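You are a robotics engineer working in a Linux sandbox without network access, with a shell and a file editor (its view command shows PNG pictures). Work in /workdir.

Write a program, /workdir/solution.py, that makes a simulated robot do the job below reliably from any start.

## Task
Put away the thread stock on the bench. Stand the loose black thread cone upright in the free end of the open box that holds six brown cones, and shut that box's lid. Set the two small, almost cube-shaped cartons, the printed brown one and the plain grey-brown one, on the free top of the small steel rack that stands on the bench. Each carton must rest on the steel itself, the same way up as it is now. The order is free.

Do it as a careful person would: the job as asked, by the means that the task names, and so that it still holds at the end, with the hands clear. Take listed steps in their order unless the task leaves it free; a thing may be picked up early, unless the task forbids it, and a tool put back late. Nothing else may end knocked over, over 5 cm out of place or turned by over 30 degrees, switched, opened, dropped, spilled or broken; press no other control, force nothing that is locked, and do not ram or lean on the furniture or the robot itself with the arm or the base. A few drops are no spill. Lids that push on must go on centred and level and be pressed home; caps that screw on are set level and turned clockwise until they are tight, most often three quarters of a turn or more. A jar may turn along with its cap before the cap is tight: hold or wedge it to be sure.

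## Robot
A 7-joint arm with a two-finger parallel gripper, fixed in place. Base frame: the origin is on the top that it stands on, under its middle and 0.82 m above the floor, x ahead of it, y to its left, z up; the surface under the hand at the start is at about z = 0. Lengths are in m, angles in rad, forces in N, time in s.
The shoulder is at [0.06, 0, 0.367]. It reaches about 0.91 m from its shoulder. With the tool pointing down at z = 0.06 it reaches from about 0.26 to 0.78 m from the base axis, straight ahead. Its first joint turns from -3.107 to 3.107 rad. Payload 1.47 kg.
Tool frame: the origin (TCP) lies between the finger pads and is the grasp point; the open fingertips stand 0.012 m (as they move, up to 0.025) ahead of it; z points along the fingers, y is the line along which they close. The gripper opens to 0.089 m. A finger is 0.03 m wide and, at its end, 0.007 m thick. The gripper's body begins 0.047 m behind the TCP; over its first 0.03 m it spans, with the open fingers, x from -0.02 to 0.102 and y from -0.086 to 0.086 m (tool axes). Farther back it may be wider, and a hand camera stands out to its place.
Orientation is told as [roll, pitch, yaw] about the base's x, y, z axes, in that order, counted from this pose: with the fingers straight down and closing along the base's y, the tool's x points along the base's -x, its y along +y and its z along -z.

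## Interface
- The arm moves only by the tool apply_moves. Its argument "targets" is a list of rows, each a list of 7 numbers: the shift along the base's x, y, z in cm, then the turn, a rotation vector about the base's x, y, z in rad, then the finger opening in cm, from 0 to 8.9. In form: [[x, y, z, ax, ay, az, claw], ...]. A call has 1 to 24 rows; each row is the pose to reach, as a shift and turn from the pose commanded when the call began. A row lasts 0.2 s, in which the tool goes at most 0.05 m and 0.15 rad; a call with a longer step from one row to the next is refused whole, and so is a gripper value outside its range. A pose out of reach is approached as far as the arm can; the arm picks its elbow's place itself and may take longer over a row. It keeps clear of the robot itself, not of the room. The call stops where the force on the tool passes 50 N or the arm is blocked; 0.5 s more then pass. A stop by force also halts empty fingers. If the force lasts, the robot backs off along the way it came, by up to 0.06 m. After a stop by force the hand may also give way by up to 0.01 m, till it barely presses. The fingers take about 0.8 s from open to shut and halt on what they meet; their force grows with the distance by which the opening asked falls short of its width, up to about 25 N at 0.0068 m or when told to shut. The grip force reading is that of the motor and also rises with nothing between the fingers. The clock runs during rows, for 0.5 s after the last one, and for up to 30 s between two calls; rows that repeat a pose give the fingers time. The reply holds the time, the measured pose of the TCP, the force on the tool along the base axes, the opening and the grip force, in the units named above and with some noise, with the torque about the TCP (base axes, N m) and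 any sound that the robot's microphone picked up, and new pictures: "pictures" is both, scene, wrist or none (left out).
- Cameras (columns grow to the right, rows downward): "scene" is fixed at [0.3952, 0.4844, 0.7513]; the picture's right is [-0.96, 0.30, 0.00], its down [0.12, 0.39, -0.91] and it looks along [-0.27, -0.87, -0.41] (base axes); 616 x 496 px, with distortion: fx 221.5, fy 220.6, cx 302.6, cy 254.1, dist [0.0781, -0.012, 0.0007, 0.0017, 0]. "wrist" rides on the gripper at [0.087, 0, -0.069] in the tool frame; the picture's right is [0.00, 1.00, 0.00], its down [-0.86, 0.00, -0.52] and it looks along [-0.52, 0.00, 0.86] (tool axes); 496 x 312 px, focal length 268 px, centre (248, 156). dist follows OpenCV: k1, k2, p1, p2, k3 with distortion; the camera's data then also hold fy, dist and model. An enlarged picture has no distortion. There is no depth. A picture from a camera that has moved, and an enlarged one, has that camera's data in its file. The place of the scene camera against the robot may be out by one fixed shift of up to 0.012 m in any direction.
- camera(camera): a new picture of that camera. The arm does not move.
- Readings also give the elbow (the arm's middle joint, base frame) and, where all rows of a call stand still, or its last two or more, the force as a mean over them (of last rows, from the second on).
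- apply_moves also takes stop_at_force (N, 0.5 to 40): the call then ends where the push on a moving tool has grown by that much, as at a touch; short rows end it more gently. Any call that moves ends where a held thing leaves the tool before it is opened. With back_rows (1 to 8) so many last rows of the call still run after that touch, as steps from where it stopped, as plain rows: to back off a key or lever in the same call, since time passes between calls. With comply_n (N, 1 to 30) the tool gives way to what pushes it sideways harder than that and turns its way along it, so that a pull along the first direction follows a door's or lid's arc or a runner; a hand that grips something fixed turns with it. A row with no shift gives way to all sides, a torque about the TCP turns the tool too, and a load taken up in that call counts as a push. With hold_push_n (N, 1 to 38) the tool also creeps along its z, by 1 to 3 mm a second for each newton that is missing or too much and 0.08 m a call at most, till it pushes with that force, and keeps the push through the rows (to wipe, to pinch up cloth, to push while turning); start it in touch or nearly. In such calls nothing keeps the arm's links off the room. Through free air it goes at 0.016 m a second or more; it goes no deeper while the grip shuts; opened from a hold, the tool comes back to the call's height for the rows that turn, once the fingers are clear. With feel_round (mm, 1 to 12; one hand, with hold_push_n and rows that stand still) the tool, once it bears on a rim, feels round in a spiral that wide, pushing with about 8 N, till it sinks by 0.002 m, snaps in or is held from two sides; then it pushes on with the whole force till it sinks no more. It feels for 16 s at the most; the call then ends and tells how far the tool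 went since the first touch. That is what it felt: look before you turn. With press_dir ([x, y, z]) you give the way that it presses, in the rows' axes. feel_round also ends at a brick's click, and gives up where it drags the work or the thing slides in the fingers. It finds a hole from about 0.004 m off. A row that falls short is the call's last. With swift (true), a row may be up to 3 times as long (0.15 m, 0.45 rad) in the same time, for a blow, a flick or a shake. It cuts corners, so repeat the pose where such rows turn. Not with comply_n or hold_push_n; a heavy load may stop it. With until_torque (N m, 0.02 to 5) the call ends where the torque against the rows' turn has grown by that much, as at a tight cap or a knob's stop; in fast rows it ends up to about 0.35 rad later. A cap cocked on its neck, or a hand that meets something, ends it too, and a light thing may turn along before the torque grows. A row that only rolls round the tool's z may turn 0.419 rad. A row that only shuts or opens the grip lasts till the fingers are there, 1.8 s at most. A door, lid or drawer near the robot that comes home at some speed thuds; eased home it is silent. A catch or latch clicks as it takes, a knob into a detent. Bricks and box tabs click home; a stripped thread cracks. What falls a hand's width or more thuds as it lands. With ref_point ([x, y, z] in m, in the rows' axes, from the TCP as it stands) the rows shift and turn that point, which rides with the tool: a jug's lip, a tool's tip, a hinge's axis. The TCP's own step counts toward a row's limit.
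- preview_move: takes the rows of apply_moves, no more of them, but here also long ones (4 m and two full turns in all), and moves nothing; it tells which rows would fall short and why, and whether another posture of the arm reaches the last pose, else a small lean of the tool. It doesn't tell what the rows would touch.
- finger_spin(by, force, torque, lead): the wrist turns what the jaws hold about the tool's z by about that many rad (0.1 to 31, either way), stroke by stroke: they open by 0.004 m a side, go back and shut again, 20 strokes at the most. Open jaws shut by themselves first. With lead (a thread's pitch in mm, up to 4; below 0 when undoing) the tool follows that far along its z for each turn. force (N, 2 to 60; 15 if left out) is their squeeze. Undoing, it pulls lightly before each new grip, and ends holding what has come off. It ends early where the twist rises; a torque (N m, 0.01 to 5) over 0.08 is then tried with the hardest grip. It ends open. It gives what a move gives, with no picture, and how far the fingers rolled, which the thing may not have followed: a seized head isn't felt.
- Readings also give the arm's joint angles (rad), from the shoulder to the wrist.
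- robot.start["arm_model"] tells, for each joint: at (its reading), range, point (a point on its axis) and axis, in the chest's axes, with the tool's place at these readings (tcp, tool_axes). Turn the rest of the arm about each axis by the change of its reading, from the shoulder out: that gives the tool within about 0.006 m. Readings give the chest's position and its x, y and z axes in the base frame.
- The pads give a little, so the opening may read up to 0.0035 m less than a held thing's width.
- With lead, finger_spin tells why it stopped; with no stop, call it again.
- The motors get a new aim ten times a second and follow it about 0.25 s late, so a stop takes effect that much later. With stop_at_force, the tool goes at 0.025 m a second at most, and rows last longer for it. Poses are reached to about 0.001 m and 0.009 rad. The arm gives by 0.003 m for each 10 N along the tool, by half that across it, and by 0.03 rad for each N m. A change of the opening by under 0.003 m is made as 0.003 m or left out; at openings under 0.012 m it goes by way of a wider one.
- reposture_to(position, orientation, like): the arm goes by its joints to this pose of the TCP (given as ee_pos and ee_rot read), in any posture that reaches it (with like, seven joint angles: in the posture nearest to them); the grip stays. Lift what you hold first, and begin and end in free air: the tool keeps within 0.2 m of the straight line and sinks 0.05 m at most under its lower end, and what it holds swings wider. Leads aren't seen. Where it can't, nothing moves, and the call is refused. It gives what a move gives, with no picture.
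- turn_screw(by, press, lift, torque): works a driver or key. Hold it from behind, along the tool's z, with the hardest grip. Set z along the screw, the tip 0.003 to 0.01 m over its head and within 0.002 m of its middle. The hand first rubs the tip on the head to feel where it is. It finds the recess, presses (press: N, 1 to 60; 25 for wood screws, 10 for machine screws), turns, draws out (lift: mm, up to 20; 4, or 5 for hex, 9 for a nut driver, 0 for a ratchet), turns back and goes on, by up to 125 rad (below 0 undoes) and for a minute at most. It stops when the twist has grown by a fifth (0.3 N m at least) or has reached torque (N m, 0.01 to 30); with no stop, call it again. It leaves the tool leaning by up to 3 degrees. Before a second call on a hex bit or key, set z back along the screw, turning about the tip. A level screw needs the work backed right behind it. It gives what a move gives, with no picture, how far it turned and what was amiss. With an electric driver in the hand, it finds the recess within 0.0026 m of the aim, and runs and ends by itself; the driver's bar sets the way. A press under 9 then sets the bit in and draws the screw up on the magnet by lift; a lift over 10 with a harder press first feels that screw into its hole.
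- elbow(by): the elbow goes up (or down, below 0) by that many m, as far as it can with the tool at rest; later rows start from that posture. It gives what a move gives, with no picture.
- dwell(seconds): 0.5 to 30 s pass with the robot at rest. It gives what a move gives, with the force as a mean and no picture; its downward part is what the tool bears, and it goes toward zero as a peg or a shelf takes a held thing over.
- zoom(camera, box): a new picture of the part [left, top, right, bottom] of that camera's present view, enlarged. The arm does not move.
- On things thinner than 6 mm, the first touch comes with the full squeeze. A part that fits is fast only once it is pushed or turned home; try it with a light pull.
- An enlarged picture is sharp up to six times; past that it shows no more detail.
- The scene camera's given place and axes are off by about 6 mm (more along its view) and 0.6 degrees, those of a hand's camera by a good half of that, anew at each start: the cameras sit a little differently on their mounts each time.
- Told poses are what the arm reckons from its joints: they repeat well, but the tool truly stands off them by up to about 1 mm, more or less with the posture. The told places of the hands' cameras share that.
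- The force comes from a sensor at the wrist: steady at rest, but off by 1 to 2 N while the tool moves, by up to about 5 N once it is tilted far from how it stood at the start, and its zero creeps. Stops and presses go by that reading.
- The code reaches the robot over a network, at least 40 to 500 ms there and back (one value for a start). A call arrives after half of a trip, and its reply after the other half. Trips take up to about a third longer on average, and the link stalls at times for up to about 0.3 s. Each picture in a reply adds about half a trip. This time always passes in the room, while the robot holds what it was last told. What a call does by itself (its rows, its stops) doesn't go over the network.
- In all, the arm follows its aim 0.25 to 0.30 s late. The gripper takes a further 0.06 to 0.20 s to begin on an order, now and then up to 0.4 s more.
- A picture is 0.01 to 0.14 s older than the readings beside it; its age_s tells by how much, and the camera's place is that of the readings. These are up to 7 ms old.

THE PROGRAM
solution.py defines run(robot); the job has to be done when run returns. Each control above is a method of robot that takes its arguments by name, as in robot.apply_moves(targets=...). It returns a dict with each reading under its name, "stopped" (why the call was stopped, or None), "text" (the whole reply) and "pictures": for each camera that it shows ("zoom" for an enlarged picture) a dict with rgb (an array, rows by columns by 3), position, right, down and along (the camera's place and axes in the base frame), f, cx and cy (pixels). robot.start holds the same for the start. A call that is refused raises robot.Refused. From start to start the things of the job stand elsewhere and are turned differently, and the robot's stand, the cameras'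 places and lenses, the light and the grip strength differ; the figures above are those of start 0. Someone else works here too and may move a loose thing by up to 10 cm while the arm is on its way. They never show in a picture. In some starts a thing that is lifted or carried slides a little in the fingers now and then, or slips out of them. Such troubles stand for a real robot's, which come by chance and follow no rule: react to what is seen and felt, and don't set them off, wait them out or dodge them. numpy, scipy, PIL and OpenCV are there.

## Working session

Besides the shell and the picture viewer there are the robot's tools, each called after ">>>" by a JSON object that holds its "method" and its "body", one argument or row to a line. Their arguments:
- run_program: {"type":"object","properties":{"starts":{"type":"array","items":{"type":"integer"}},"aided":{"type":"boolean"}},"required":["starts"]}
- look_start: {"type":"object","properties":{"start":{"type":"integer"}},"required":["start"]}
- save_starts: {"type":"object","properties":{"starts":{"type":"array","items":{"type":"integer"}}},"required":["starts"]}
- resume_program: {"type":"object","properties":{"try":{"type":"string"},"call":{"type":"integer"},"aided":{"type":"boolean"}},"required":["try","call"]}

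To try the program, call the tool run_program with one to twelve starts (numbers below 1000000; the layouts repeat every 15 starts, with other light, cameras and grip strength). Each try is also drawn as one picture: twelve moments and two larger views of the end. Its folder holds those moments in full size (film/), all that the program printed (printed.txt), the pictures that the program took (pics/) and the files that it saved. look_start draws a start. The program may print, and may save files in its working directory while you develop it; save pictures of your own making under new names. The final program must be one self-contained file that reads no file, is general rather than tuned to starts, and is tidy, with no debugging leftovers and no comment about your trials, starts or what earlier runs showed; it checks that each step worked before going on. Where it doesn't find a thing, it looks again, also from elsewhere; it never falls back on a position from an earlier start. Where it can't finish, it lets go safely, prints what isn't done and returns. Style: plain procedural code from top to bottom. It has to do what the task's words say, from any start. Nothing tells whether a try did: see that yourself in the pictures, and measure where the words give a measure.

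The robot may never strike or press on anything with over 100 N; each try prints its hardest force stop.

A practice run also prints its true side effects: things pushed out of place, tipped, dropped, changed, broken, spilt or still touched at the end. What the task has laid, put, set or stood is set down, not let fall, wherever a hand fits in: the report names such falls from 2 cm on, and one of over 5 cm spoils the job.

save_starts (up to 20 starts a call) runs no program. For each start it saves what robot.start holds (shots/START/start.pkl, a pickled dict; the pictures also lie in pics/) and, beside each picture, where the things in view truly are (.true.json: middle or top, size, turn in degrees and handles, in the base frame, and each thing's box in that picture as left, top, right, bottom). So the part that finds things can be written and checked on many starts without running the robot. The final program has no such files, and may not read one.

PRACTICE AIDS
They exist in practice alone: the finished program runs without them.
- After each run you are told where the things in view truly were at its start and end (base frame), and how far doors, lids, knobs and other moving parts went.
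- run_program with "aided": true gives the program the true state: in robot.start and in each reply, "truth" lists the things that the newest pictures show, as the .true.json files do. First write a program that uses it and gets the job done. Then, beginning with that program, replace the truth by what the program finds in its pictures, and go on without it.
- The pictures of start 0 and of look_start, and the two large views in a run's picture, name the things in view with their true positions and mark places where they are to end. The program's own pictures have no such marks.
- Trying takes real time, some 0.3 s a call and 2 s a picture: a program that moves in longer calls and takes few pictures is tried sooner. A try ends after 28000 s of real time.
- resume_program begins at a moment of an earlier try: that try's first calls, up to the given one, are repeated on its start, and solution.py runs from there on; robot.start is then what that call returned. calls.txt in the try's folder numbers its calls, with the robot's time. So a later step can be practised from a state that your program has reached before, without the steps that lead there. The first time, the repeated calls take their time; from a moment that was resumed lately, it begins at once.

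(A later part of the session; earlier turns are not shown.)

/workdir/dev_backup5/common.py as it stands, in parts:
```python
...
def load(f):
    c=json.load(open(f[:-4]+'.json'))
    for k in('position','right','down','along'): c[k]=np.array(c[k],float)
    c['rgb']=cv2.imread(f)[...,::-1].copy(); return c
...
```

>>> {"method": "run_program", "body": {
  "starts": [200,201,202,203,204,205,206,207,208,209,213,214]
}}

```text
start 200: the program ran to its end; ended at 692 s after 315 calls; force stops 0; side effects: none; picture: runs/041_start200/film.png
truly, at the start (base frame, m): thread cone middle [0.55, -0.12, 0.042], turned 90.0 degrees; rack box 4 top [0.48, -0.27, 0.003], turned 90.0 degrees; lid middle [0.48, -0.337, 0.154], turned to 105.0 degrees (shut 0.0, open 130.0); Sitarvik thread box middle [0.225, -0.217, 0.05], turned 127.0 degrees; bench rack shelf top [0.112, -0.49, 0.27], turned 90.0 degrees; grey thread box middle [0.04, -0.22, 0.043], turned 90.0 degrees
truly, at the end (base frame, m): lid middle [0.482, -0.265, 0.096], turned to -0.0 degrees (shut 0.0, open 130.0); Sitarvik thread box middle [0.123, -0.531, 0.32], turned 90.0 degrees; bench rack shelf top [0.112, -0.49, 0.27], turned 90.0 degrees; grey thread box middle [0.12, -0.408, 0.313], turned 0.0 degrees; lid middle [-0.046, -0.49, 0.366], turned to -0.0 degrees (shut 0.0, open 130.0); Sitarvik box of orange thread middle [-0.041, -0.49, 0.318], turned -180.0 degrees; lid middle [-0.265, -0.49, 0.366], turned to -0.0 degrees (shut 0.0, open 130.0); Sitarvik box of blue thread middle [-0.26, -0.49, 0.318], turned -180.0 degrees
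truly, parts that move: lid turns from 0 (shut) to 130 (open) degrees: 105 at the start, -0 to 105 on the way, -0 at the end; lid turns from 0 (shut) to 130 (open) degrees: 105 at the start, -0 to 105 on the way, -0 at the end; lid turns from 0 (shut) to 130 (open) degrees: -0 at the start, -0 to -0 on the way, -0 at the end; lid turns from 0 (shut) to 130 (open) degrees: -0 at the start, -0 to -0 on the way, -0 at the end; lid turns from 0 (shut) to 130 (open) degrees: -0 at the start, -0 to -0 on the way, -0 at the end; lid turns from 0 (shut) to 130 (open) degrees: -0 at the start, -0 to -0 on the way, -0 at the end; sample drawer slides from 0 (shut) to 320 (open) mm: 0 at the start, 0 to 0 on the way, 0 at the end; lid turns from 0 (shut) to 130 (open) degrees: -0 at the start, -0 to -0 on the way, -0 at the end
black cone: the black cone is not between the fingers
plain grey carton: the plain grey carton is not between the fingers
The job is done.

start 201: the program ran to its end; ended at 343 s after 150 calls; force stops 0; side effects: none; picture: runs/041_start201/film.png
truly, at the start (base frame, m): thread cone middle [0.12, 0.75, 0.042], turned 180.0 degrees; lid middle [0.337, 0.68, 0.154], turned to 105.0 degrees (shut 0.0, open 130.0); Sitarvik thread box middle [0.22, 0.41, 0.05], turned 180.0 degrees; bench rack shelf top [0.49, 0.312, 0.27], turned 180.0 degrees; grey thread box middle [0.201, 0.278, 0.043], turned 8.0 degrees
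truly, at the end (base frame, m): lid middle [0.265, 0.68, 0.096], turned to -0.0 degrees (shut 0.0, open 130.0); Sitarvik thread box middle [0.531, 0.324, 0.32], turned -180.0 degrees; bench rack shelf top [0.49, 0.312, 0.27], turned 180.0 degrees; grey thread box middle [0.409, 0.326, 0.313], turned 90.0 degrees; lid middle [0.49, 0.153, 0.366], turned to -0.0 degrees (shut 0.0, open 130.0); Sitarvik box of orange thread middle [0.49, 0.159, 0.318], turned -90.0 degrees; lid middle [0.49, -0.066, 0.366], turned to -0.0 degrees (shut 0.0, open 130.0); Sitarvik box of blue thread middle [0.49, -0.06, 0.318], turned -90.0 degrees
truly, parts that move: lid turns from 0 (shut) to 130 (open) degrees: 105 at the start, -0 to 105 on the way, -0 at the end; lid turns from 0 (shut) to 130 (open) degrees: 105 at the start, 105 to 105 on the way, 105 at the end; lid turns from 0 (shut) to 130 (open) degrees: -0 at the start, -0 to -0 on the way, -0 at the end; lid turns from 0 (shut) to 130 (open) degrees: -0 at the start, -0 to -0 on the way, -0 at the end; lid turns from 0 (shut) to 130 (open) degrees: -0 at the start, -0 to -0 on the way, -0 at the end; lid turns from 0 (shut) to 130 (open) degrees: -0 at the start, -0 to -0 on the way, -0 at the end; lid turns from 0 (shut) to 130 (open) degrees: -0 at the start, -0 to -0 on the way, -0 at the end
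The job is done.

start 202: the program ran to its end; ended at 501 s after 193 calls; force stops 0; side effects: none; picture: runs/041_start202/film.png
truly, at the start (base frame, m): thread cone middle [0.12, 0.25, 0.042], turned -180.0 degrees; rack box 4 top [0.27, 0.18, 0.003], turned -180.0 degrees; lid middle [0.337, 0.18, 0.154], turned to 105.0 degrees (shut 0.0, open 130.0); Sitarvik thread box middle [0.224, -0.097, 0.05], turned 74.0 degrees; bench rack shelf top [0.49, -0.188, 0.27], turned -180.0 degrees; grey thread box middle [0.21, -0.24, 0.043], turned 171.0 degrees
truly, at the end (base frame, m): lid middle [0.265, 0.18, 0.096], turned to -0.0 degrees (shut 0.0, open 130.0); Sitarvik thread box middle [0.408, -0.18, 0.32], turned 0.0 degrees; bench rack shelf top [0.49, -0.188, 0.27], turned -180.0 degrees; grey thread box middle [0.529, -0.179, 0.313], turned 90.0 degrees; lid middle [0.49, -0.346, 0.366], turned to -0.0 degrees (shut 0.0, open 130.0); Sitarvik box of orange thread middle [0.49, -0.341, 0.318], turned -90.0 degrees; lid middle [0.49, -0.565, 0.366], turned to -0.0 degrees (shut 0.0, open 130.0); Sitarvik box of blue thread middle [0.49, -0.56, 0.318], turned -90.0 degrees
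truly, parts that move: lid turns from 0 (shut) to 130 (open) degrees: 105 at the start, -0 to 105 on the way, -0 at the end; lid turns from 0 (shut) to 130 (open) degrees: 105 at the start, -0 to 105 on the way, -0 at the end; lid turns from 0 (shut) to 130 (open) degrees: -0 at the start, -0 to -0 on the way, -0 at the end; lid turns from 0 (shut) to 130 (open) degrees: -0 at the start, -0 to -0 on the way, -0 at the end; lid turns from 0 (shut) to 130 (open) degrees: -0 at the start, -0 to -0 on the way, -0 at the end; lid turns from 0 (shut) to 130 (open) degrees: -0 at the start, -0 to -0 on the way, -0 at the end; lid turns from 0 (shut) to 130 (open) degrees: -0 at the start, -0 to -0 on the way, -0 at the end; lid turns from 0 (shut) to 130 (open) degrees: -0 at the start, -0 to -0 on the way, -0 at the end
The job is done.

start 203: the program ran to its end; ended at 593 s after 286 calls; force stops 0; side effects: none; picture: runs/041_start203/film.png
truly, at the start (base frame, m): thread cone middle [0.55, -0.12, 0.042], turned 90.0 degrees; lid middle [0.48, -0.337, 0.154], turned to 105.0 degrees (shut 0.0, open 130.0); Sitarvik thread box middle [0.219, -0.211, 0.05], turned 171.0 degrees; bench rack shelf top [0.112, -0.49, 0.27], turned 90.0 degrees; grey thread box middle [0.056, -0.222, 0.043], turned 139.0 degrees
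truly, at the end (base frame, m): lid middle [0.48, -0.265, 0.096], turned to -0.0 degrees (shut 0.0, open 130.0); Sitarvik thread box middle [0.127, -0.531, 0.32], turned 90.0 degrees; bench rack shelf top [0.112, -0.49, 0.27], turned 90.0 degrees; grey thread box middle [0.121, -0.408, 0.313], turned 180.0 degrees; lid middle [-0.046, -0.49, 0.366], turned to -0.0 degrees (shut 0.0, open 130.0); thread cone middle [-0.064, -0.39, 0.318], turned -143.0 degrees; Sitarvik box of orange thread middle [-0.041, -0.49, 0.318], turned -180.0 degrees; lid middle [-0.265, -0.49, 0.366], turned to -0.0 degrees (shut 0.0, open 130.0); Sitarvik box of blue thread middle [-0.26, -0.49, 0.318], turned -180.0 degrees
truly, parts that move: lid turns from 0 (shut) to 130 (open) degrees: 105 at the start, -0 to 105 on the way, -0 at the end; lid turns from 0 (shut) to 130 (open) degrees: 105 at the start, -0 to 105 on the way, -0 at the end; lid turns from 0 (shut) to 130 (open) degrees: -0 at the start, -0 to -0 on the way, -0 at the end; lid turns from 0 (shut) to 130 (open) degrees: -0 at the start, -0 to -0 on the way, -0 at the end; lid turns from 0 (shut) to 130 (open) degrees: -0 at the start, -0 to -0 on the way, -0 at the end; lid turns from 0 (shut) to 130 (open) degrees: -0 at the start, -0 to -0 on the way, -0 at the end; sample drawer slides from 0 (shut) to 320 (open) mm: 0 at the start, 0 to 0 on the way, 0 at the end; lid turns from 0 (shut) to 130 (open) degrees: 105 at the start, 105 to 105 on the way, 105 at the end
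black cone: the black cone is not between the fingers
black cone: the black cone is not between the fingers
The job is done.

start 204: the program ran to its end; ended at 796 s after 316 calls; force stops 0; side effects: none; picture: runs/041_start204/film.png
truly, at the start (base frame, m): thread cone middle [0.55, -0.12, 0.042], turned 90.0 degrees; rack box 4 top [0.48, -0.27, 0.003], turned 90.0 degrees; lid middle [0.48, -0.337, 0.154], turned to 105.0 degrees (shut 0.0, open 130.0); Sitarvik thread box middle [0.17, -0.224, 0.05], turned -71.0 degrees; bench rack shelf top [0.112, -0.49, 0.27], turned 90.0 degrees; grey thread box middle [0.021, -0.219, 0.043], turned 110.0 degrees
truly, at the end (base frame, m): lid middle [0.48, -0.265, 0.096], turned to -0.0 degrees (shut 0.0, open 130.0); Sitarvik thread box middle [0.123, -0.53, 0.32], turned -90.0 degrees; bench rack shelf top [0.112, -0.49, 0.27], turned 90.0 degrees; grey thread box middle [0.12, -0.408, 0.313], turned -180.0 degrees; lid middle [-0.046, -0.49, 0.366], turned to -0.0 degrees (shut 0.0, open 130.0); Sitarvik box of orange thread middle [-0.041, -0.49, 0.318], turned -180.0 degrees; Sitarvik box of blue thread middle [-0.26, -0.49, 0.318], turned -180.0 degrees
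truly, parts that move: lid turns from 0 (shut) to 130 (open) degrees: 105 at the start, -0 to 105 on the way, -0 at the end; lid turns from 0 (shut) to 130 (open) degrees: 105 at the start, -0 to 105 on the way, -0 at the end; lid turns from 0 (shut) to 130 (open) degrees: -0 at the start, -0 to -0 on the way, -0 at the end; lid turns from 0 (shut) to 130 (open) degrees: -0 at the start, -0 to -0 on the way, -0 at the end; lid turns from 0 (shut) to 130 (open) degrees: -0 at the start, -0 to -0 on the way, -0 at the end; sample drawer slides from 0 (shut) to 320 (open) mm: 0 at the start, 0 to 0 on the way, 0 at the end; lid turns from 0 (shut) to 130 (open) degrees: -0 at the start, -0 to -0 on the way, -0 at the end; stationery drawer slides from 0 (shut) to 320 (open) mm: 0 at the start, 0 to 0 on the way, 0 at the end
black cone: the black cone is not between the fingers
black cone: the black cone is not between the fingers
plain grey carton: the plain grey carton is not between the fingers
The job is done.

start 205: the program ran to its end; ended at 459 s after 205 calls; force stops 0; side effects: none; picture: runs/041_start205/film.png
truly, at the start (base frame, m): thread cone middle [0.55, -0.12, 0.042], turned 90.0 degrees; rack box 4 top [0.48, -0.27, 0.003], turned 90.0 degrees; lid middle [0.48, -0.337, 0.154], turned to 105.0 degrees (shut 0.0, open 130.0); Sitarvik thread box middle [0.155, -0.23, 0.05], turned -25.0 degrees; bench rack shelf top [0.112, -0.49, 0.27], turned 90.0 degrees; grey thread box middle [0.014, -0.217, 0.043], turned -4.0 degrees
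truly, at the end (base frame, m): lid middle [0.48, -0.265, 0.096], turned to -0.0 degrees (shut 0.0, open 130.0); Sitarvik thread box middle [0.122, -0.53, 0.32], turned -90.0 degrees; bench rack shelf top [0.112, -0.49, 0.27], turned 90.0 degrees; grey thread box middle [0.122, -0.407, 0.313], turned 0.0 degrees; lid middle [-0.046, -0.49, 0.366], turned to -0.0 degrees (shut 0.0, open 130.0); Sitarvik box of orange thread middle [-0.041, -0.49, 0.318], turned 180.0 degrees; Sitarvik box of blue thread middle [-0.26, -0.49, 0.318], turned -180.0 degrees
truly, parts that move: lid turns from 0 (shut) to 130 (open) degrees: 105 at the start, -0 to 105 on the way, -0 at the end; lid turns from 0 (shut) to 130 (open) degrees: 105 at the start, -0 to 105 on the way, -0 at the end; lid turns from 0 (shut) to 130 (open) degrees: -0 at the start, -0 to -0 on the way, -0 at the end; lid turns from 0 (shut) to 130 (open) degrees: -0 at the start, -0 to -0 on the way, -0 at the end; lid turns from 0 (shut) to 130 (open) degrees: -0 at the start, -0 to -0 on the way, -0 at the end; lid turns from 0 (shut) to 130 (open) degrees: -0 at the start, -0 to -0 on the way, -0 at the end; lid turns from 0 (shut) to 130 (open) degrees: -0 at the start, -0 to -0 on the way, -0 at the end; lid turns from 0 (shut) to 130 (open) degrees: -0 at the start, -0 to -0 on the way, -0 at the end
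The job is done.

start 206: the program ran to its end; ended at 366 s after 166 calls; force stops 0; side effects: none; picture: runs/041_start206/film.png
truly, at the start (base frame, m): thread cone middle [0.55, -0.12, 0.042], turned 90.0 degrees; rack box 4 top [0.48, -0.27, 0.003], turned 90.0 degrees; lid middle [0.48, -0.337, 0.154], turned to 105.0 degrees (shut 0.0, open 130.0); Sitarvik thread box middle [0.161, -0.218, 0.05], turned 176.0 degrees; bench rack shelf top [0.112, -0.49, 0.27], turned 90.0 degrees; grey thread box middle [0.04, -0.22, 0.043], turned 90.0 degrees; lid middle [-0.046, -0.49, 0.366], turned to -0.0 degrees (shut 0.0, open 130.0); Sitarvik box of orange thread middle [-0.041, -0.49, 0.318], turned -180.0 degrees
truly, at the end (base frame, m): lid middle [0.48, -0.265, 0.096], turned to -0.0 degrees (shut 0.0, open 130.0); Sitarvik thread box middle [0.124, -0.531, 0.32], turned 90.0 degrees; bench rack shelf top [0.112, -0.49, 0.27], turned 90.0 degrees; grey thread box middle [0.119, -0.409, 0.313], turned 180.0 degrees; lid middle [-0.046, -0.49, 0.366], turned to -0.0 degrees (shut 0.0, open 130.0); Sitarvik box of orange thread middle [-0.041, -0.49, 0.318], turned -180.0 degrees; Sitarvik box of blue thread middle [-0.26, -0.49, 0.318], turned -180.0 degrees
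truly, parts that move: lid turns from 0 (shut) to 130 (open) degrees: 105 at the start, -0 to 105 on the way, -0 at the end; lid turns from 0 (shut) to 130 (open) degrees: -0 at the start, -0 to -0 on the way, -0 at the end; lid turns from 0 (shut) to 130 (open) degrees: -0 at the start, -0 to -0 on the way, -0 at the end; lid turns from 0 (shut) to 130 (open) degrees: 105 at the start, -0 to 105 on the way, -0 at the end; lid turns from 0 (shut) to 130 (open) degrees: -0 at the start, -0 to -0 on the way, -0 at the end; lid turns from 0 (shut) to 130 (open) degrees: -0 at the start, -0 to -0 on the way, -0 at the end; lid turns from 0 (shut) to 130 (open) degrees: -0 at the start, -0 to -0 on the way, -0 at the end; lid turns from 0 (shut) to 130 (open) degrees: 105 at the start, 105 to 105 on the way, 105 at the end
The job is done.

start 207: the program ran to its end; ended at 483 s after 208 calls; force stops 0; side effects: none; picture: runs/041_start207/film.png
truly, at the start (base frame, m): thread cone middle [0.5, -0.12, 0.042], turned 90.0 degrees; rack box 4 top [0.43, -0.27, 0.003], turned 90.0 degrees; lid middle [0.43, -0.337, 0.154], turned to 105.0 degrees (shut 0.0, open 130.0); Sitarvik thread box middle [0.16, -0.22, 0.05], turned 90.0 degrees; bench rack shelf top [0.062, -0.49, 0.27], turned 90.0 degrees; grey thread box middle [0.004, -0.205, 0.043], turned 133.0 degrees; lid middle [-0.096, -0.49, 0.366], turned to -0.0 degrees (shut 0.0, open 130.0); Sitarvik box of orange thread middle [-0.091, -0.49, 0.318], turned -180.0 degrees
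truly, at the end (base frame, m): lid middle [0.43, -0.265, 0.096], turned to -0.0 degrees (shut 0.0, open 130.0); Sitarvik thread box middle [0.072, -0.529, 0.32], turned 90.0 degrees; bench rack shelf top [0.062, -0.49, 0.27], turned 90.0 degrees; grey thread box middle [0.068, -0.408, 0.313], turned 179.0 degrees; lid middle [-0.096, -0.49, 0.366], turned to -0.0 degrees (shut 0.0, open 130.0); Sitarvik box of orange thread middle [-0.091, -0.49, 0.318], turned -180.0 degrees; Sitarvik box of blue thread middle [-0.31, -0.49, 0.318], turned -180.0 degrees
truly, parts that move: lid turns from 0 (shut) to 130 (open) degrees: 105 at the start, -0 to 105 on the way, -0 at the end; lid turns from 0 (shut) to 130 (open) degrees: -0 at the start, -0 to -0 on the way, -0 at the end; lid turns from 0 (shut) to 130 (open) degrees: -0 at the start, -0 to -0 on the way, -0 at the end; lid turns from 0 (shut) to 130 (open) degrees: 105 at the start, -0 to 105 on the way, -0 at the end; sample drawer slides from 0 (shut) to 320 (open) mm: 0 at the start, 0 to 0 on the way, 0 at the end; lid turns from 0 (shut) to 130 (open) degrees: -0 at the start, -0 to -0 on the way, -0 at the end; lid turns from 0 (shut) to 130 (open) degrees: -0 at the start, -0 to -0 on the way, -0 at the end; stationery drawer slides from 0 (shut) to 320 (open) mm: 0 at the start, 0 to 0 on the way, 0 at the end
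black cone: the black cone does not stand where it should
plain grey carton: the plain grey carton is not between the fingers
The job is done.

start 208: the program ran to its end; ended at 459 s after 198 calls; force stops 0; side effects: none; picture: runs/041_start208/film.png
truly, at the start (base frame, m): thread cone middle [0.6, -0.12, 0.042], turned 90.0 degrees; lid middle [0.53, -0.337, 0.154], turned to 105.0 degrees (shut 0.0, open 130.0); Sitarvik thread box middle [0.198, -0.224, 0.05], turned 6.0 degrees; bench rack shelf top [0.162, -0.49, 0.27], turned 90.0 degrees; grey thread box middle [0.09, -0.22, 0.043], turned 90.0 degrees
truly, at the end (base frame, m): lid middle [0.53, -0.265, 0.096], turned to -0.0 degrees (shut 0.0, open 130.0); Sitarvik thread box middle [0.174, -0.528, 0.32], turned 90.0 degrees; bench rack shelf top [0.162, -0.49, 0.27], turned 90.0 degrees; grey thread box middle [0.172, -0.407, 0.313], turned 180.0 degrees; lid middle [0.004, -0.49, 0.366], turned to -0.0 degrees (shut 0.0, open 130.0); Sitarvik box of orange thread middle [0.009, -0.49, 0.318], turned -180.0 degrees; lid middle [-0.215, -0.49, 0.366], turned to -0.0 degrees (shut 0.0, open 130.0); Sitarvik box of blue thread middle [-0.21, -0.49, 0.318], turned -180.0 degrees
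truly, parts that move: lid turns from 0 (shut) to 130 (open) degrees: 105 at the start, -0 to 105 on the way, -0 at the end; lid turns from 0 (shut) to 130 (open) degrees: 105 at the start, -0 to 105 on the way, -0 at the end; lid turns from 0 (shut) to 130 (open) degrees: -0 at the start, -0 to -0 on the way, -0 at the end; lid turns from 0 (shut) to 130 (open) degrees: -0 at the start, -0 to -0 on the way, -0 at the end; lid turns from 0 (shut) to 130 (open) degrees: -0 at the start, -0 to -0 on the way, -0 at the end; lid turns from 0 (shut) to 130 (open) degrees: -0 at the start, -0 to -0 on the way, -0 at the end
The job is done.

start 209: the program ran to its end; ended at 376 s after 169 calls; force stops 0; side effects: none; picture: runs/041_start209/film.png
truly, at the start (base frame, m): thread cone middle [0.55, -0.12, 0.042], turned 90.0 degrees; rack box 4 top [0.48, -0.27, 0.003], turned 90.0 degrees; lid middle [0.48, -0.337, 0.154], turned to 105.0 degrees (shut 0.0, open 130.0); Sitarvik thread box middle [0.228, -0.214, 0.05], turned -98.0 degrees; bench rack shelf top [0.112, -0.49, 0.27], turned 90.0 degrees; grey thread box middle [0.04, -0.22, 0.043], turned 90.0 degrees; lid middle [-0.046, -0.49, 0.366], turned to -0.0 degrees (shut 0.0, open 130.0)
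truly, at the end (base frame, m): lid middle [0.48, -0.265, 0.096], turned to -0.0 degrees (shut 0.0, open 130.0); Sitarvik thread box middle [0.122, -0.528, 0.32], turned -90.0 degrees; bench rack shelf top [0.112, -0.49, 0.27], turned 90.0 degrees; grey thread box middle [0.121, -0.406, 0.313], turned -180.0 degrees; lid middle [-0.046, -0.49, 0.366], turned to -0.0 degrees (shut 0.0, open 130.0); Sitarvik box of orange thread middle [-0.041, -0.49, 0.318], turned -180.0 degrees; lid middle [-0.265, -0.49, 0.366], turned to -0.0 degrees (shut 0.0, open 130.0); Sitarvik box of blue thread middle [-0.26, -0.49, 0.318], turned -180.0 degrees
truly, parts that move: lid turns from 0 (shut) to 130 (open) degrees: 105 at the start, -0 to 105 on the way, -0 at the end; lid turns from 0 (shut) to 130 (open) degrees: -0 at the start, -0 to -0 on the way, -0 at the end; lid turns from 0 (shut) to 130 (open) degrees: -0 at the start, -0 to -0 on the way, -0 at the end; lid turns from 0 (shut) to 130 (open) degrees: 105 at the start, -0 to 105 on the way, -0 at the end; lid turns from 0 (shut) to 130 (open) degrees: -0 at the start, -0 to -0 on the way, -0 at the end; lid turns from 0 (shut) to 130 (open) degrees: -0 at the start, -0 to -0 on the way, -0 at the end; sample drawer slides from 0 (shut) to 320 (open) mm: 0 at the start, 0 to 0 on the way, 0 at the end; lid turns from 0 (shut) to 130 (open) degrees: 105 at the start, 105 to 105 on the way, 105 at the end
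The job is done.

start 213: the program ran to its end; ended at 411 s after 175 calls; force stops 0; side effects: none; picture: runs/041_start213/film.png
truly, at the start (base frame, m): thread cone middle [0.12, 0.75, 0.042], turned -180.0 degrees; rack box 4 top [0.27, 0.68, 0.003], turned -180.0 degrees; lid middle [0.337, 0.68, 0.154], turned to 105.0 degrees (shut 0.0, open 130.0); Sitarvik thread box middle [0.22, 0.41, 0.05], turned -180.0 degrees; bench rack shelf top [0.49, 0.312, 0.27], turned -180.0 degrees; grey thread box middle [0.205, 0.272, 0.043], turned 149.0 degrees; lid middle [0.49, 0.154, 0.366], turned to -0.0 degrees (shut 0.0, open 130.0); Sitarvik box of orange thread middle [0.49, 0.159, 0.318], turned -90.0 degrees; lid middle [0.49, -0.065, 0.366], turned to -0.0 degrees (shut 0.0, open 130.0); Sitarvik box of blue thread middle [0.49, -0.06, 0.318], turned -90.0 degrees
truly, at the end (base frame, m): lid middle [0.265, 0.681, 0.096], turned to -0.0 degrees (shut 0.0, open 130.0); Sitarvik thread box middle [0.528, 0.321, 0.32], turned -180.0 degrees; bench rack shelf top [0.49, 0.312, 0.27], turned -180.0 degrees; grey thread box middle [0.407, 0.318, 0.313], turned 90.0 degrees; lid middle [0.49, 0.154, 0.366], turned to -0.0 degrees (shut 0.0, open 130.0); Sitarvik box of orange thread middle [0.49, 0.159, 0.318], turned -90.0 degrees; lid middle [0.49, -0.065, 0.366], turned to -0.0 degrees (shut 0.0, open 130.0); Sitarvik box of blue thread middle [0.49, -0.06, 0.318], turned -90.0 degrees
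truly, parts that move: lid turns from 0 (shut) to 130 (open) degrees: 105 at the start, 105 to 105 on the way, 105 at the end; lid turns from 0 (shut) to 130 (open) degrees: -0 at the start, -0 to -0 on the way, -0 at the end; lid turns from 0 (shut) to 130 (open) degrees: -0 at the start, -0 to -0 on the way, -0 at the end; lid turns from 0 (shut) to 130 (open) degrees: -0 at the start, -0 to -0 on the way, -0 at the end; lid turns from 0 (shut) to 130 (open) degrees: -0 at the start, -0 to -0 on the way, -0 at the end; lid turns from 0 (shut) to 130 (open) degrees: 105 at the start, -0 to 105 on the way, -0 at the end; lid turns from 0 (shut) to 130 (open) degrees: -0 at the start, -0 to -0 on the way, -0 at the end; lid turns from 0 (shut) to 130 (open) degrees: -0 at the start, -0 to -0 on the way, -0 at the end
black cone: the black cone does not stand where it should
The job is done.

start 214: the program ran to its end; ended at 362 s after 143 calls; force stops 0; side effects: none; picture: runs/041_start214/film.png
truly, at the start (base frame, m): thread cone middle [0.12, 0.75, 0.042], turned 180.0 degrees; lid middle [0.337, 0.68, 0.154], turned to 105.0 degrees (shut 0.0, open 130.0); Sitarvik thread box middle [0.22, 0.41, 0.05], turned 180.0 degrees; bench rack shelf top [0.49, 0.312, 0.27], turned 180.0 degrees; grey thread box middle [0.204, 0.276, 0.043], turned 155.0 degrees; lid middle [0.49, 0.153, 0.366], turned to -0.0 degrees (shut 0.0, open 130.0); thread cone middle [0.39, 0.136, 0.318], turned -53.0 degrees; Sitarvik box of orange thread middle [0.49, 0.159, 0.318], turned -90.0 degrees; lid middle [0.49, -0.066, 0.366], turned to -0.0 degrees (shut 0.0, open 130.0); Sitarvik box of blue thread middle [0.49, -0.06, 0.318], turned -90.0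 degrees
truly, at the end (base frame, m): lid middle [0.265, 0.68, 0.096], turned to -0.0 degrees (shut 0.0, open 130.0); Sitarvik thread box middle [0.528, 0.322, 0.32], turned -180.0 degrees; bench rack shelf top [0.49, 0.312, 0.27], turned 180.0 degrees; grey thread box middle [0.404, 0.321, 0.313], turned 90.0 degrees; lid middle [0.49, 0.153, 0.366], turned to -0.0 degrees (shut 0.0, open 130.0); thread cone middle [0.39, 0.136, 0.318], turned -53.0 degrees; Sitarvik box of orange thread middle [0.49, 0.159, 0.318], turned -90.0 degrees; lid middle [0.49, -0.066, 0.366], turned to -0.0 degrees (shut 0.0, open 130.0); Sitarvik box of blue thread middle [0.49, -0.06, 0.318], turned -90.0 degrees
truly, parts that move: lid turns from 0 (shut) to 130 (open) degrees: 105 at the start, 13.2 to 105 on the way, 13.2 at the end; lid turns from 0 (shut) to 130 (open) degrees: -0 at the start, -0 to -0 on the way, -0 at the end; lid turns from 0 (shut) to 130 (open) degrees: -0 at the start, -0 to -0 on the way, -0 at the end; lid turns from 0 (shut) to 130 (open) degrees: -0 at the start, -0 to -0 on the way, -0 at the end; lid turns from 0 (shut) to 130 (open) degrees: 105 at the start, -0 to 105 on the way, -0 at the end; lid turns from 0 (shut) to 130 (open) degrees: -0 at the start, -0 to -0 on the way, -0 at the end; lid turns from 0 (shut) to 130 (open) degrees: -0 at the start, -0 to -0 on the way, -0 at the end; lid turns from 0 (shut) to 130 (open) degrees: -0 at the start, -0 to -0 on the way, -0 at the end
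The job is done.
```

View /workdir/runs/041_start214/film.png

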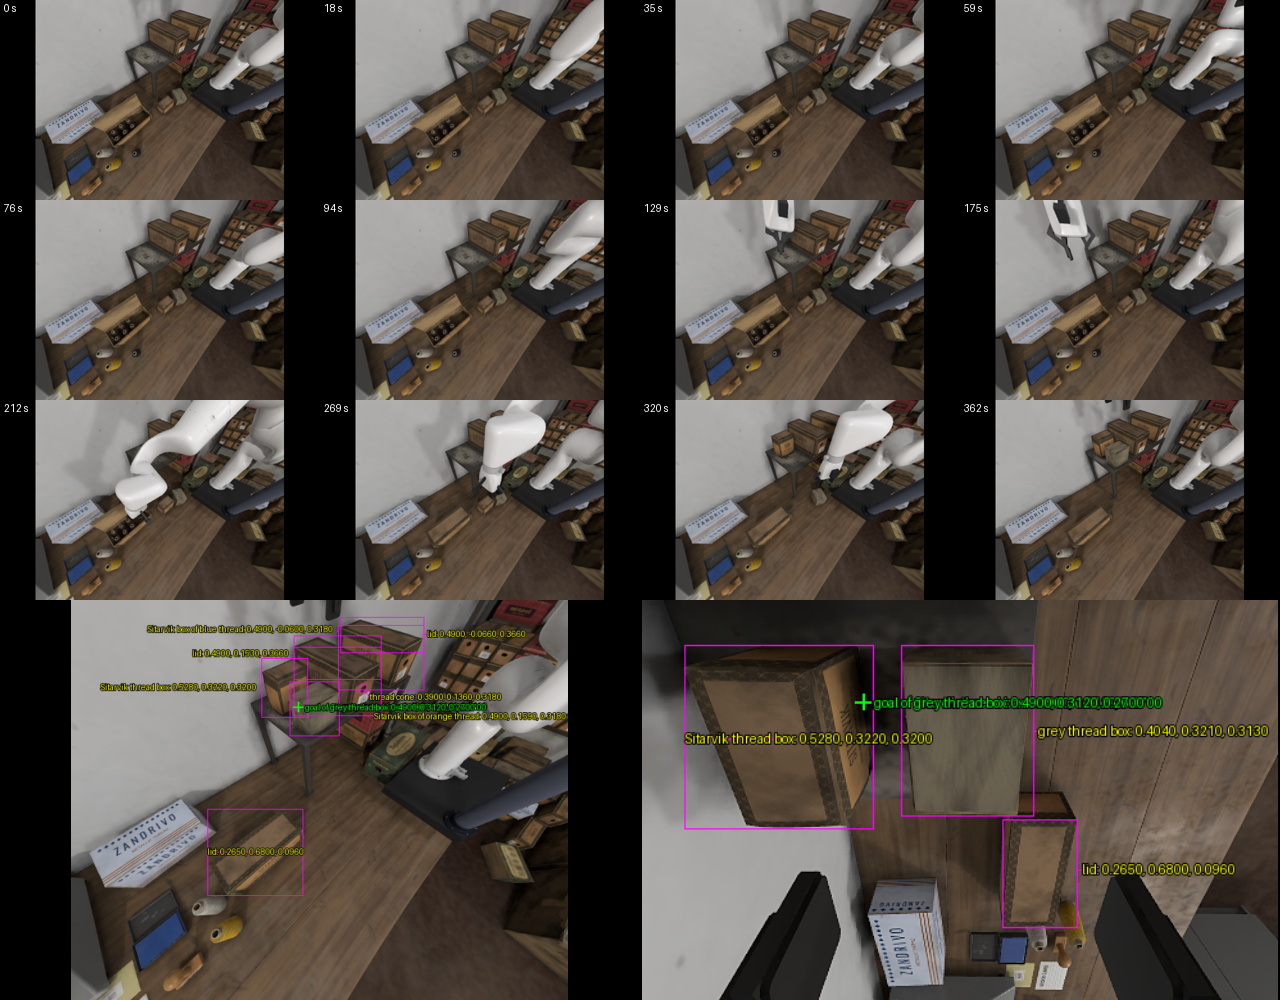

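```bash
cd /workdir; ls runs/041_start214 runs/041_start214/film; ls runs/041_start214/pics | tail -20; tail -40 runs/041_start214/calls.txt | cut -c1-160
```

```text
runs/041_start214:
calls.txt
film
film.png
pics
printed.txt
solution.py

runs/041_start214/film:
00_0s.png
01_18s.png
02_35s.png
03_59s.png
04_76s.png
05_94s.png
06_129s.png
07_175s.png
08_212s.png
09_269s.png
10_320s.png
11_362s.png
111_wrist.json
111_wrist.png
121_wrist.json
121_wrist.png
131_wrist.json
131_wrist.png
133_wrist.json
133_wrist.png
138_wrist.json
138_wrist.png
140_wrist.json
140_wrist.png
155_wrist.json
155_wrist.png
160_wrist.json
160_wrist.png
162_wrist.json
162_wrist.png
176_wrist.json
176_wrist.png
104 255.6 s apply_moves
105 256.6 s apply_moves
106 263.9 s apply_moves
107 265.4 s reposture_to
108 269.4 s apply_moves
109 270.3 s apply_moves
110 275.6 s apply_moves
111 276.6 s apply_moves
112 282.0 s apply_moves
113 284.1 s apply_moves
114 286.8 s apply_moves
115 290.7 s apply_moves
116 294.5 s apply_moves
117 295.9 s reposture_to
118 297.4 s apply_moves
119 302.6 s apply_moves
120 304.0 s apply_moves
121 305.5 s apply_moves
122 308.4 s apply_moves
123 310.2 s apply_moves
124 311.1 s apply_moves
125 314.7 s apply_moves
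126 319.6 s apply_moves
127 320.9 s reposture_to
128 321.9 s apply_moves
129 327.0 s apply_moves
130 327.9 s apply_moves
131 332.8 s apply_moves
132 334.4 s apply_moves
133 337.1 s apply_moves
134 340.9 s apply_moves
135 344.0 s apply_moves
136 345.6 s apply_moves
137 350.8 s apply_moves
138 352.0 s apply_moves
139 353.8 s apply_moves
140 356.6 s apply_moves
141 358.3 s apply_moves
142 359.3 s apply_moves
143 361.7 s apply_moves
```

```bash
cd /workdir; python3 - <<'EOF'
import glob,json,collections
c=collections.Counter()
fs=glob.glob('shots/*/pics/*.true.json')+glob.glob('shots/*/*.true.json')+glob.glob('runs/*/pics/*.true.json')
print(len(fs))
for f in fs:
    d=json.load(open(f)); d=d if isinstance(d,list) else d.get('things',d.get('truth',[]))
    op=[t for t in d if t.get('name')=='lid' and t.get('now',0)>0.5]
    c[len(op)]+=1
    for t in op: c[tuple(round(x,2) for x in t['pivot'])]+=1
print(c)
EOF
grep -h "TRUTH lid" runs/0[34]*_start*/log.txt | sed 's/.*TRUTH lid (\(\[[^]]*\]\).*/\1/' | sort | uniq -c | sort -rn | head -20
python3 - <<'EOF'
import glob,json
from PIL import Image, ImageDraw
import numpy as np
# for each try: the last picture taken over the box before the lid is shut, i.e. the check of the cone
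for s in [200,201]:
    print(s,[f.split('/')[-1] for f in sorted(glob.glob(f'/workdir/runs/041_start{s}/pics/*.png'))][-16:])
print(open(sorted(glob.glob('/workdir/runs/041_start201/pics/*wrist.json'))[-1]).read()[:600])
EOF
```

```text
30
Counter({1: 30, (0.48, -0.32, 0.1): 16, (0.32, 0.68, 0.1): 6, (0.53, -0.32, 0.1): 4, (0.32, 0.18, 0.1): 2, (0.43, -0.32, 0.1): 2})
     44 [0.48, -0.323, 0.098]
     21 [0.323, 0.68, 0.098]
     17 [0.53, -0.323, 0.098]
      9 [0.323, 0.18, 0.098]
      6 [0.43, -0.323, 0.098]
200 ['285_wrist.png', '288_wrist.png', '290_wrist.png', '293_wrist.png', '304_wrist.png', '310_wrist.png', '313_wrist.png', '325_wrist.png', '328_wrist.png', '330_wrist.png', '332_wrist.png', '334_wrist.png', '336_wrist.png', '341_wrist.png', '344_wrist.png', '360_wrist.png']
201 ['091_wrist.png', '094_wrist.png', '096_wrist.png', '098_wrist.png', '102_wrist.png', '105_wrist.png', '114_wrist.png', '124_wrist.png', '134_wrist.png', '136_wrist.png', '141_wrist.png', '143_wrist.png', '158_wrist.png', '164_wrist.png', '166_wrist.png', '181_wrist.png']
{"position": [0.4088, 0.4094, 0.5182], "right": [1.0, -0.0042, 0.0018], "down": [-0.0045, -0.856, 0.5169], "along": [-0.0006, -0.5169, -0.856], "f": 267.8, "cx": 248.0, "cy": 156.0, "age_s": 0.048}
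```

```bash
cd /workdir; cat > dev/verify.py <<'EOF'
import glob,json,sys,re
import numpy as np
from PIL import Image, ImageDraw
run=sys.argv[1]; dirs=sorted(glob.glob(f'/workdir/runs/{run}_start*'),key=lambda d:int(d.split('start')[1]))
BOX={3:(0.27,0.68),4:(0.27,0.68),6:(0.27,0.68),7:(0.27,0.18),13:(0.53,-0.27),12:(0.43,-0.27)}
A=Image.new('RGB',(496*3,312*((len(dirs)+2)//3))); B=Image.new('RGB',(496*3,400*((len(dirs)+2)//3)))
for i,d in enumerate(dirs):
    s=int(d.split('start')[1]); bx=np.array(BOX.get(s%15,(0.48,-0.27)))
    near=[]
    for f in sorted(glob.glob(d+'/pics/*wrist.json')):
        j=json.load(open(f)); p=np.array(j['position']); a=np.array(j['along'])
        hit=p+a*(0.09-p[2])/a[2]
        if p[2]<0.36 and np.linalg.norm(hit[:2]-bx)<0.16: near.append(f)
    f=near[-3]   # the last two are the lid checks
    im=Image.open(f.replace('.json','.png')).convert('RGB'); ImageDraw.Draw(im).text((4,4),f'{s} {f.split("/")[-1]}',fill='yellow')
    A.paste(im,(496*(i%3),312*(i//3)))
    im=Image.open(sorted(glob.glob(d+'/film/*.png'))[-1]).convert('RGB').resize((496,400)); ImageDraw.Draw(im).text((4,4),str(s),fill='yellow')
    B.paste(im,(496*(i%3),400*(i//3)))
A.save(f'/workdir/v/cone_{run}.png'); B.save(f'/workdir/v/end_{run}.png')
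EOF
python3 dev/verify.py 041
```

```text
(no output)
```

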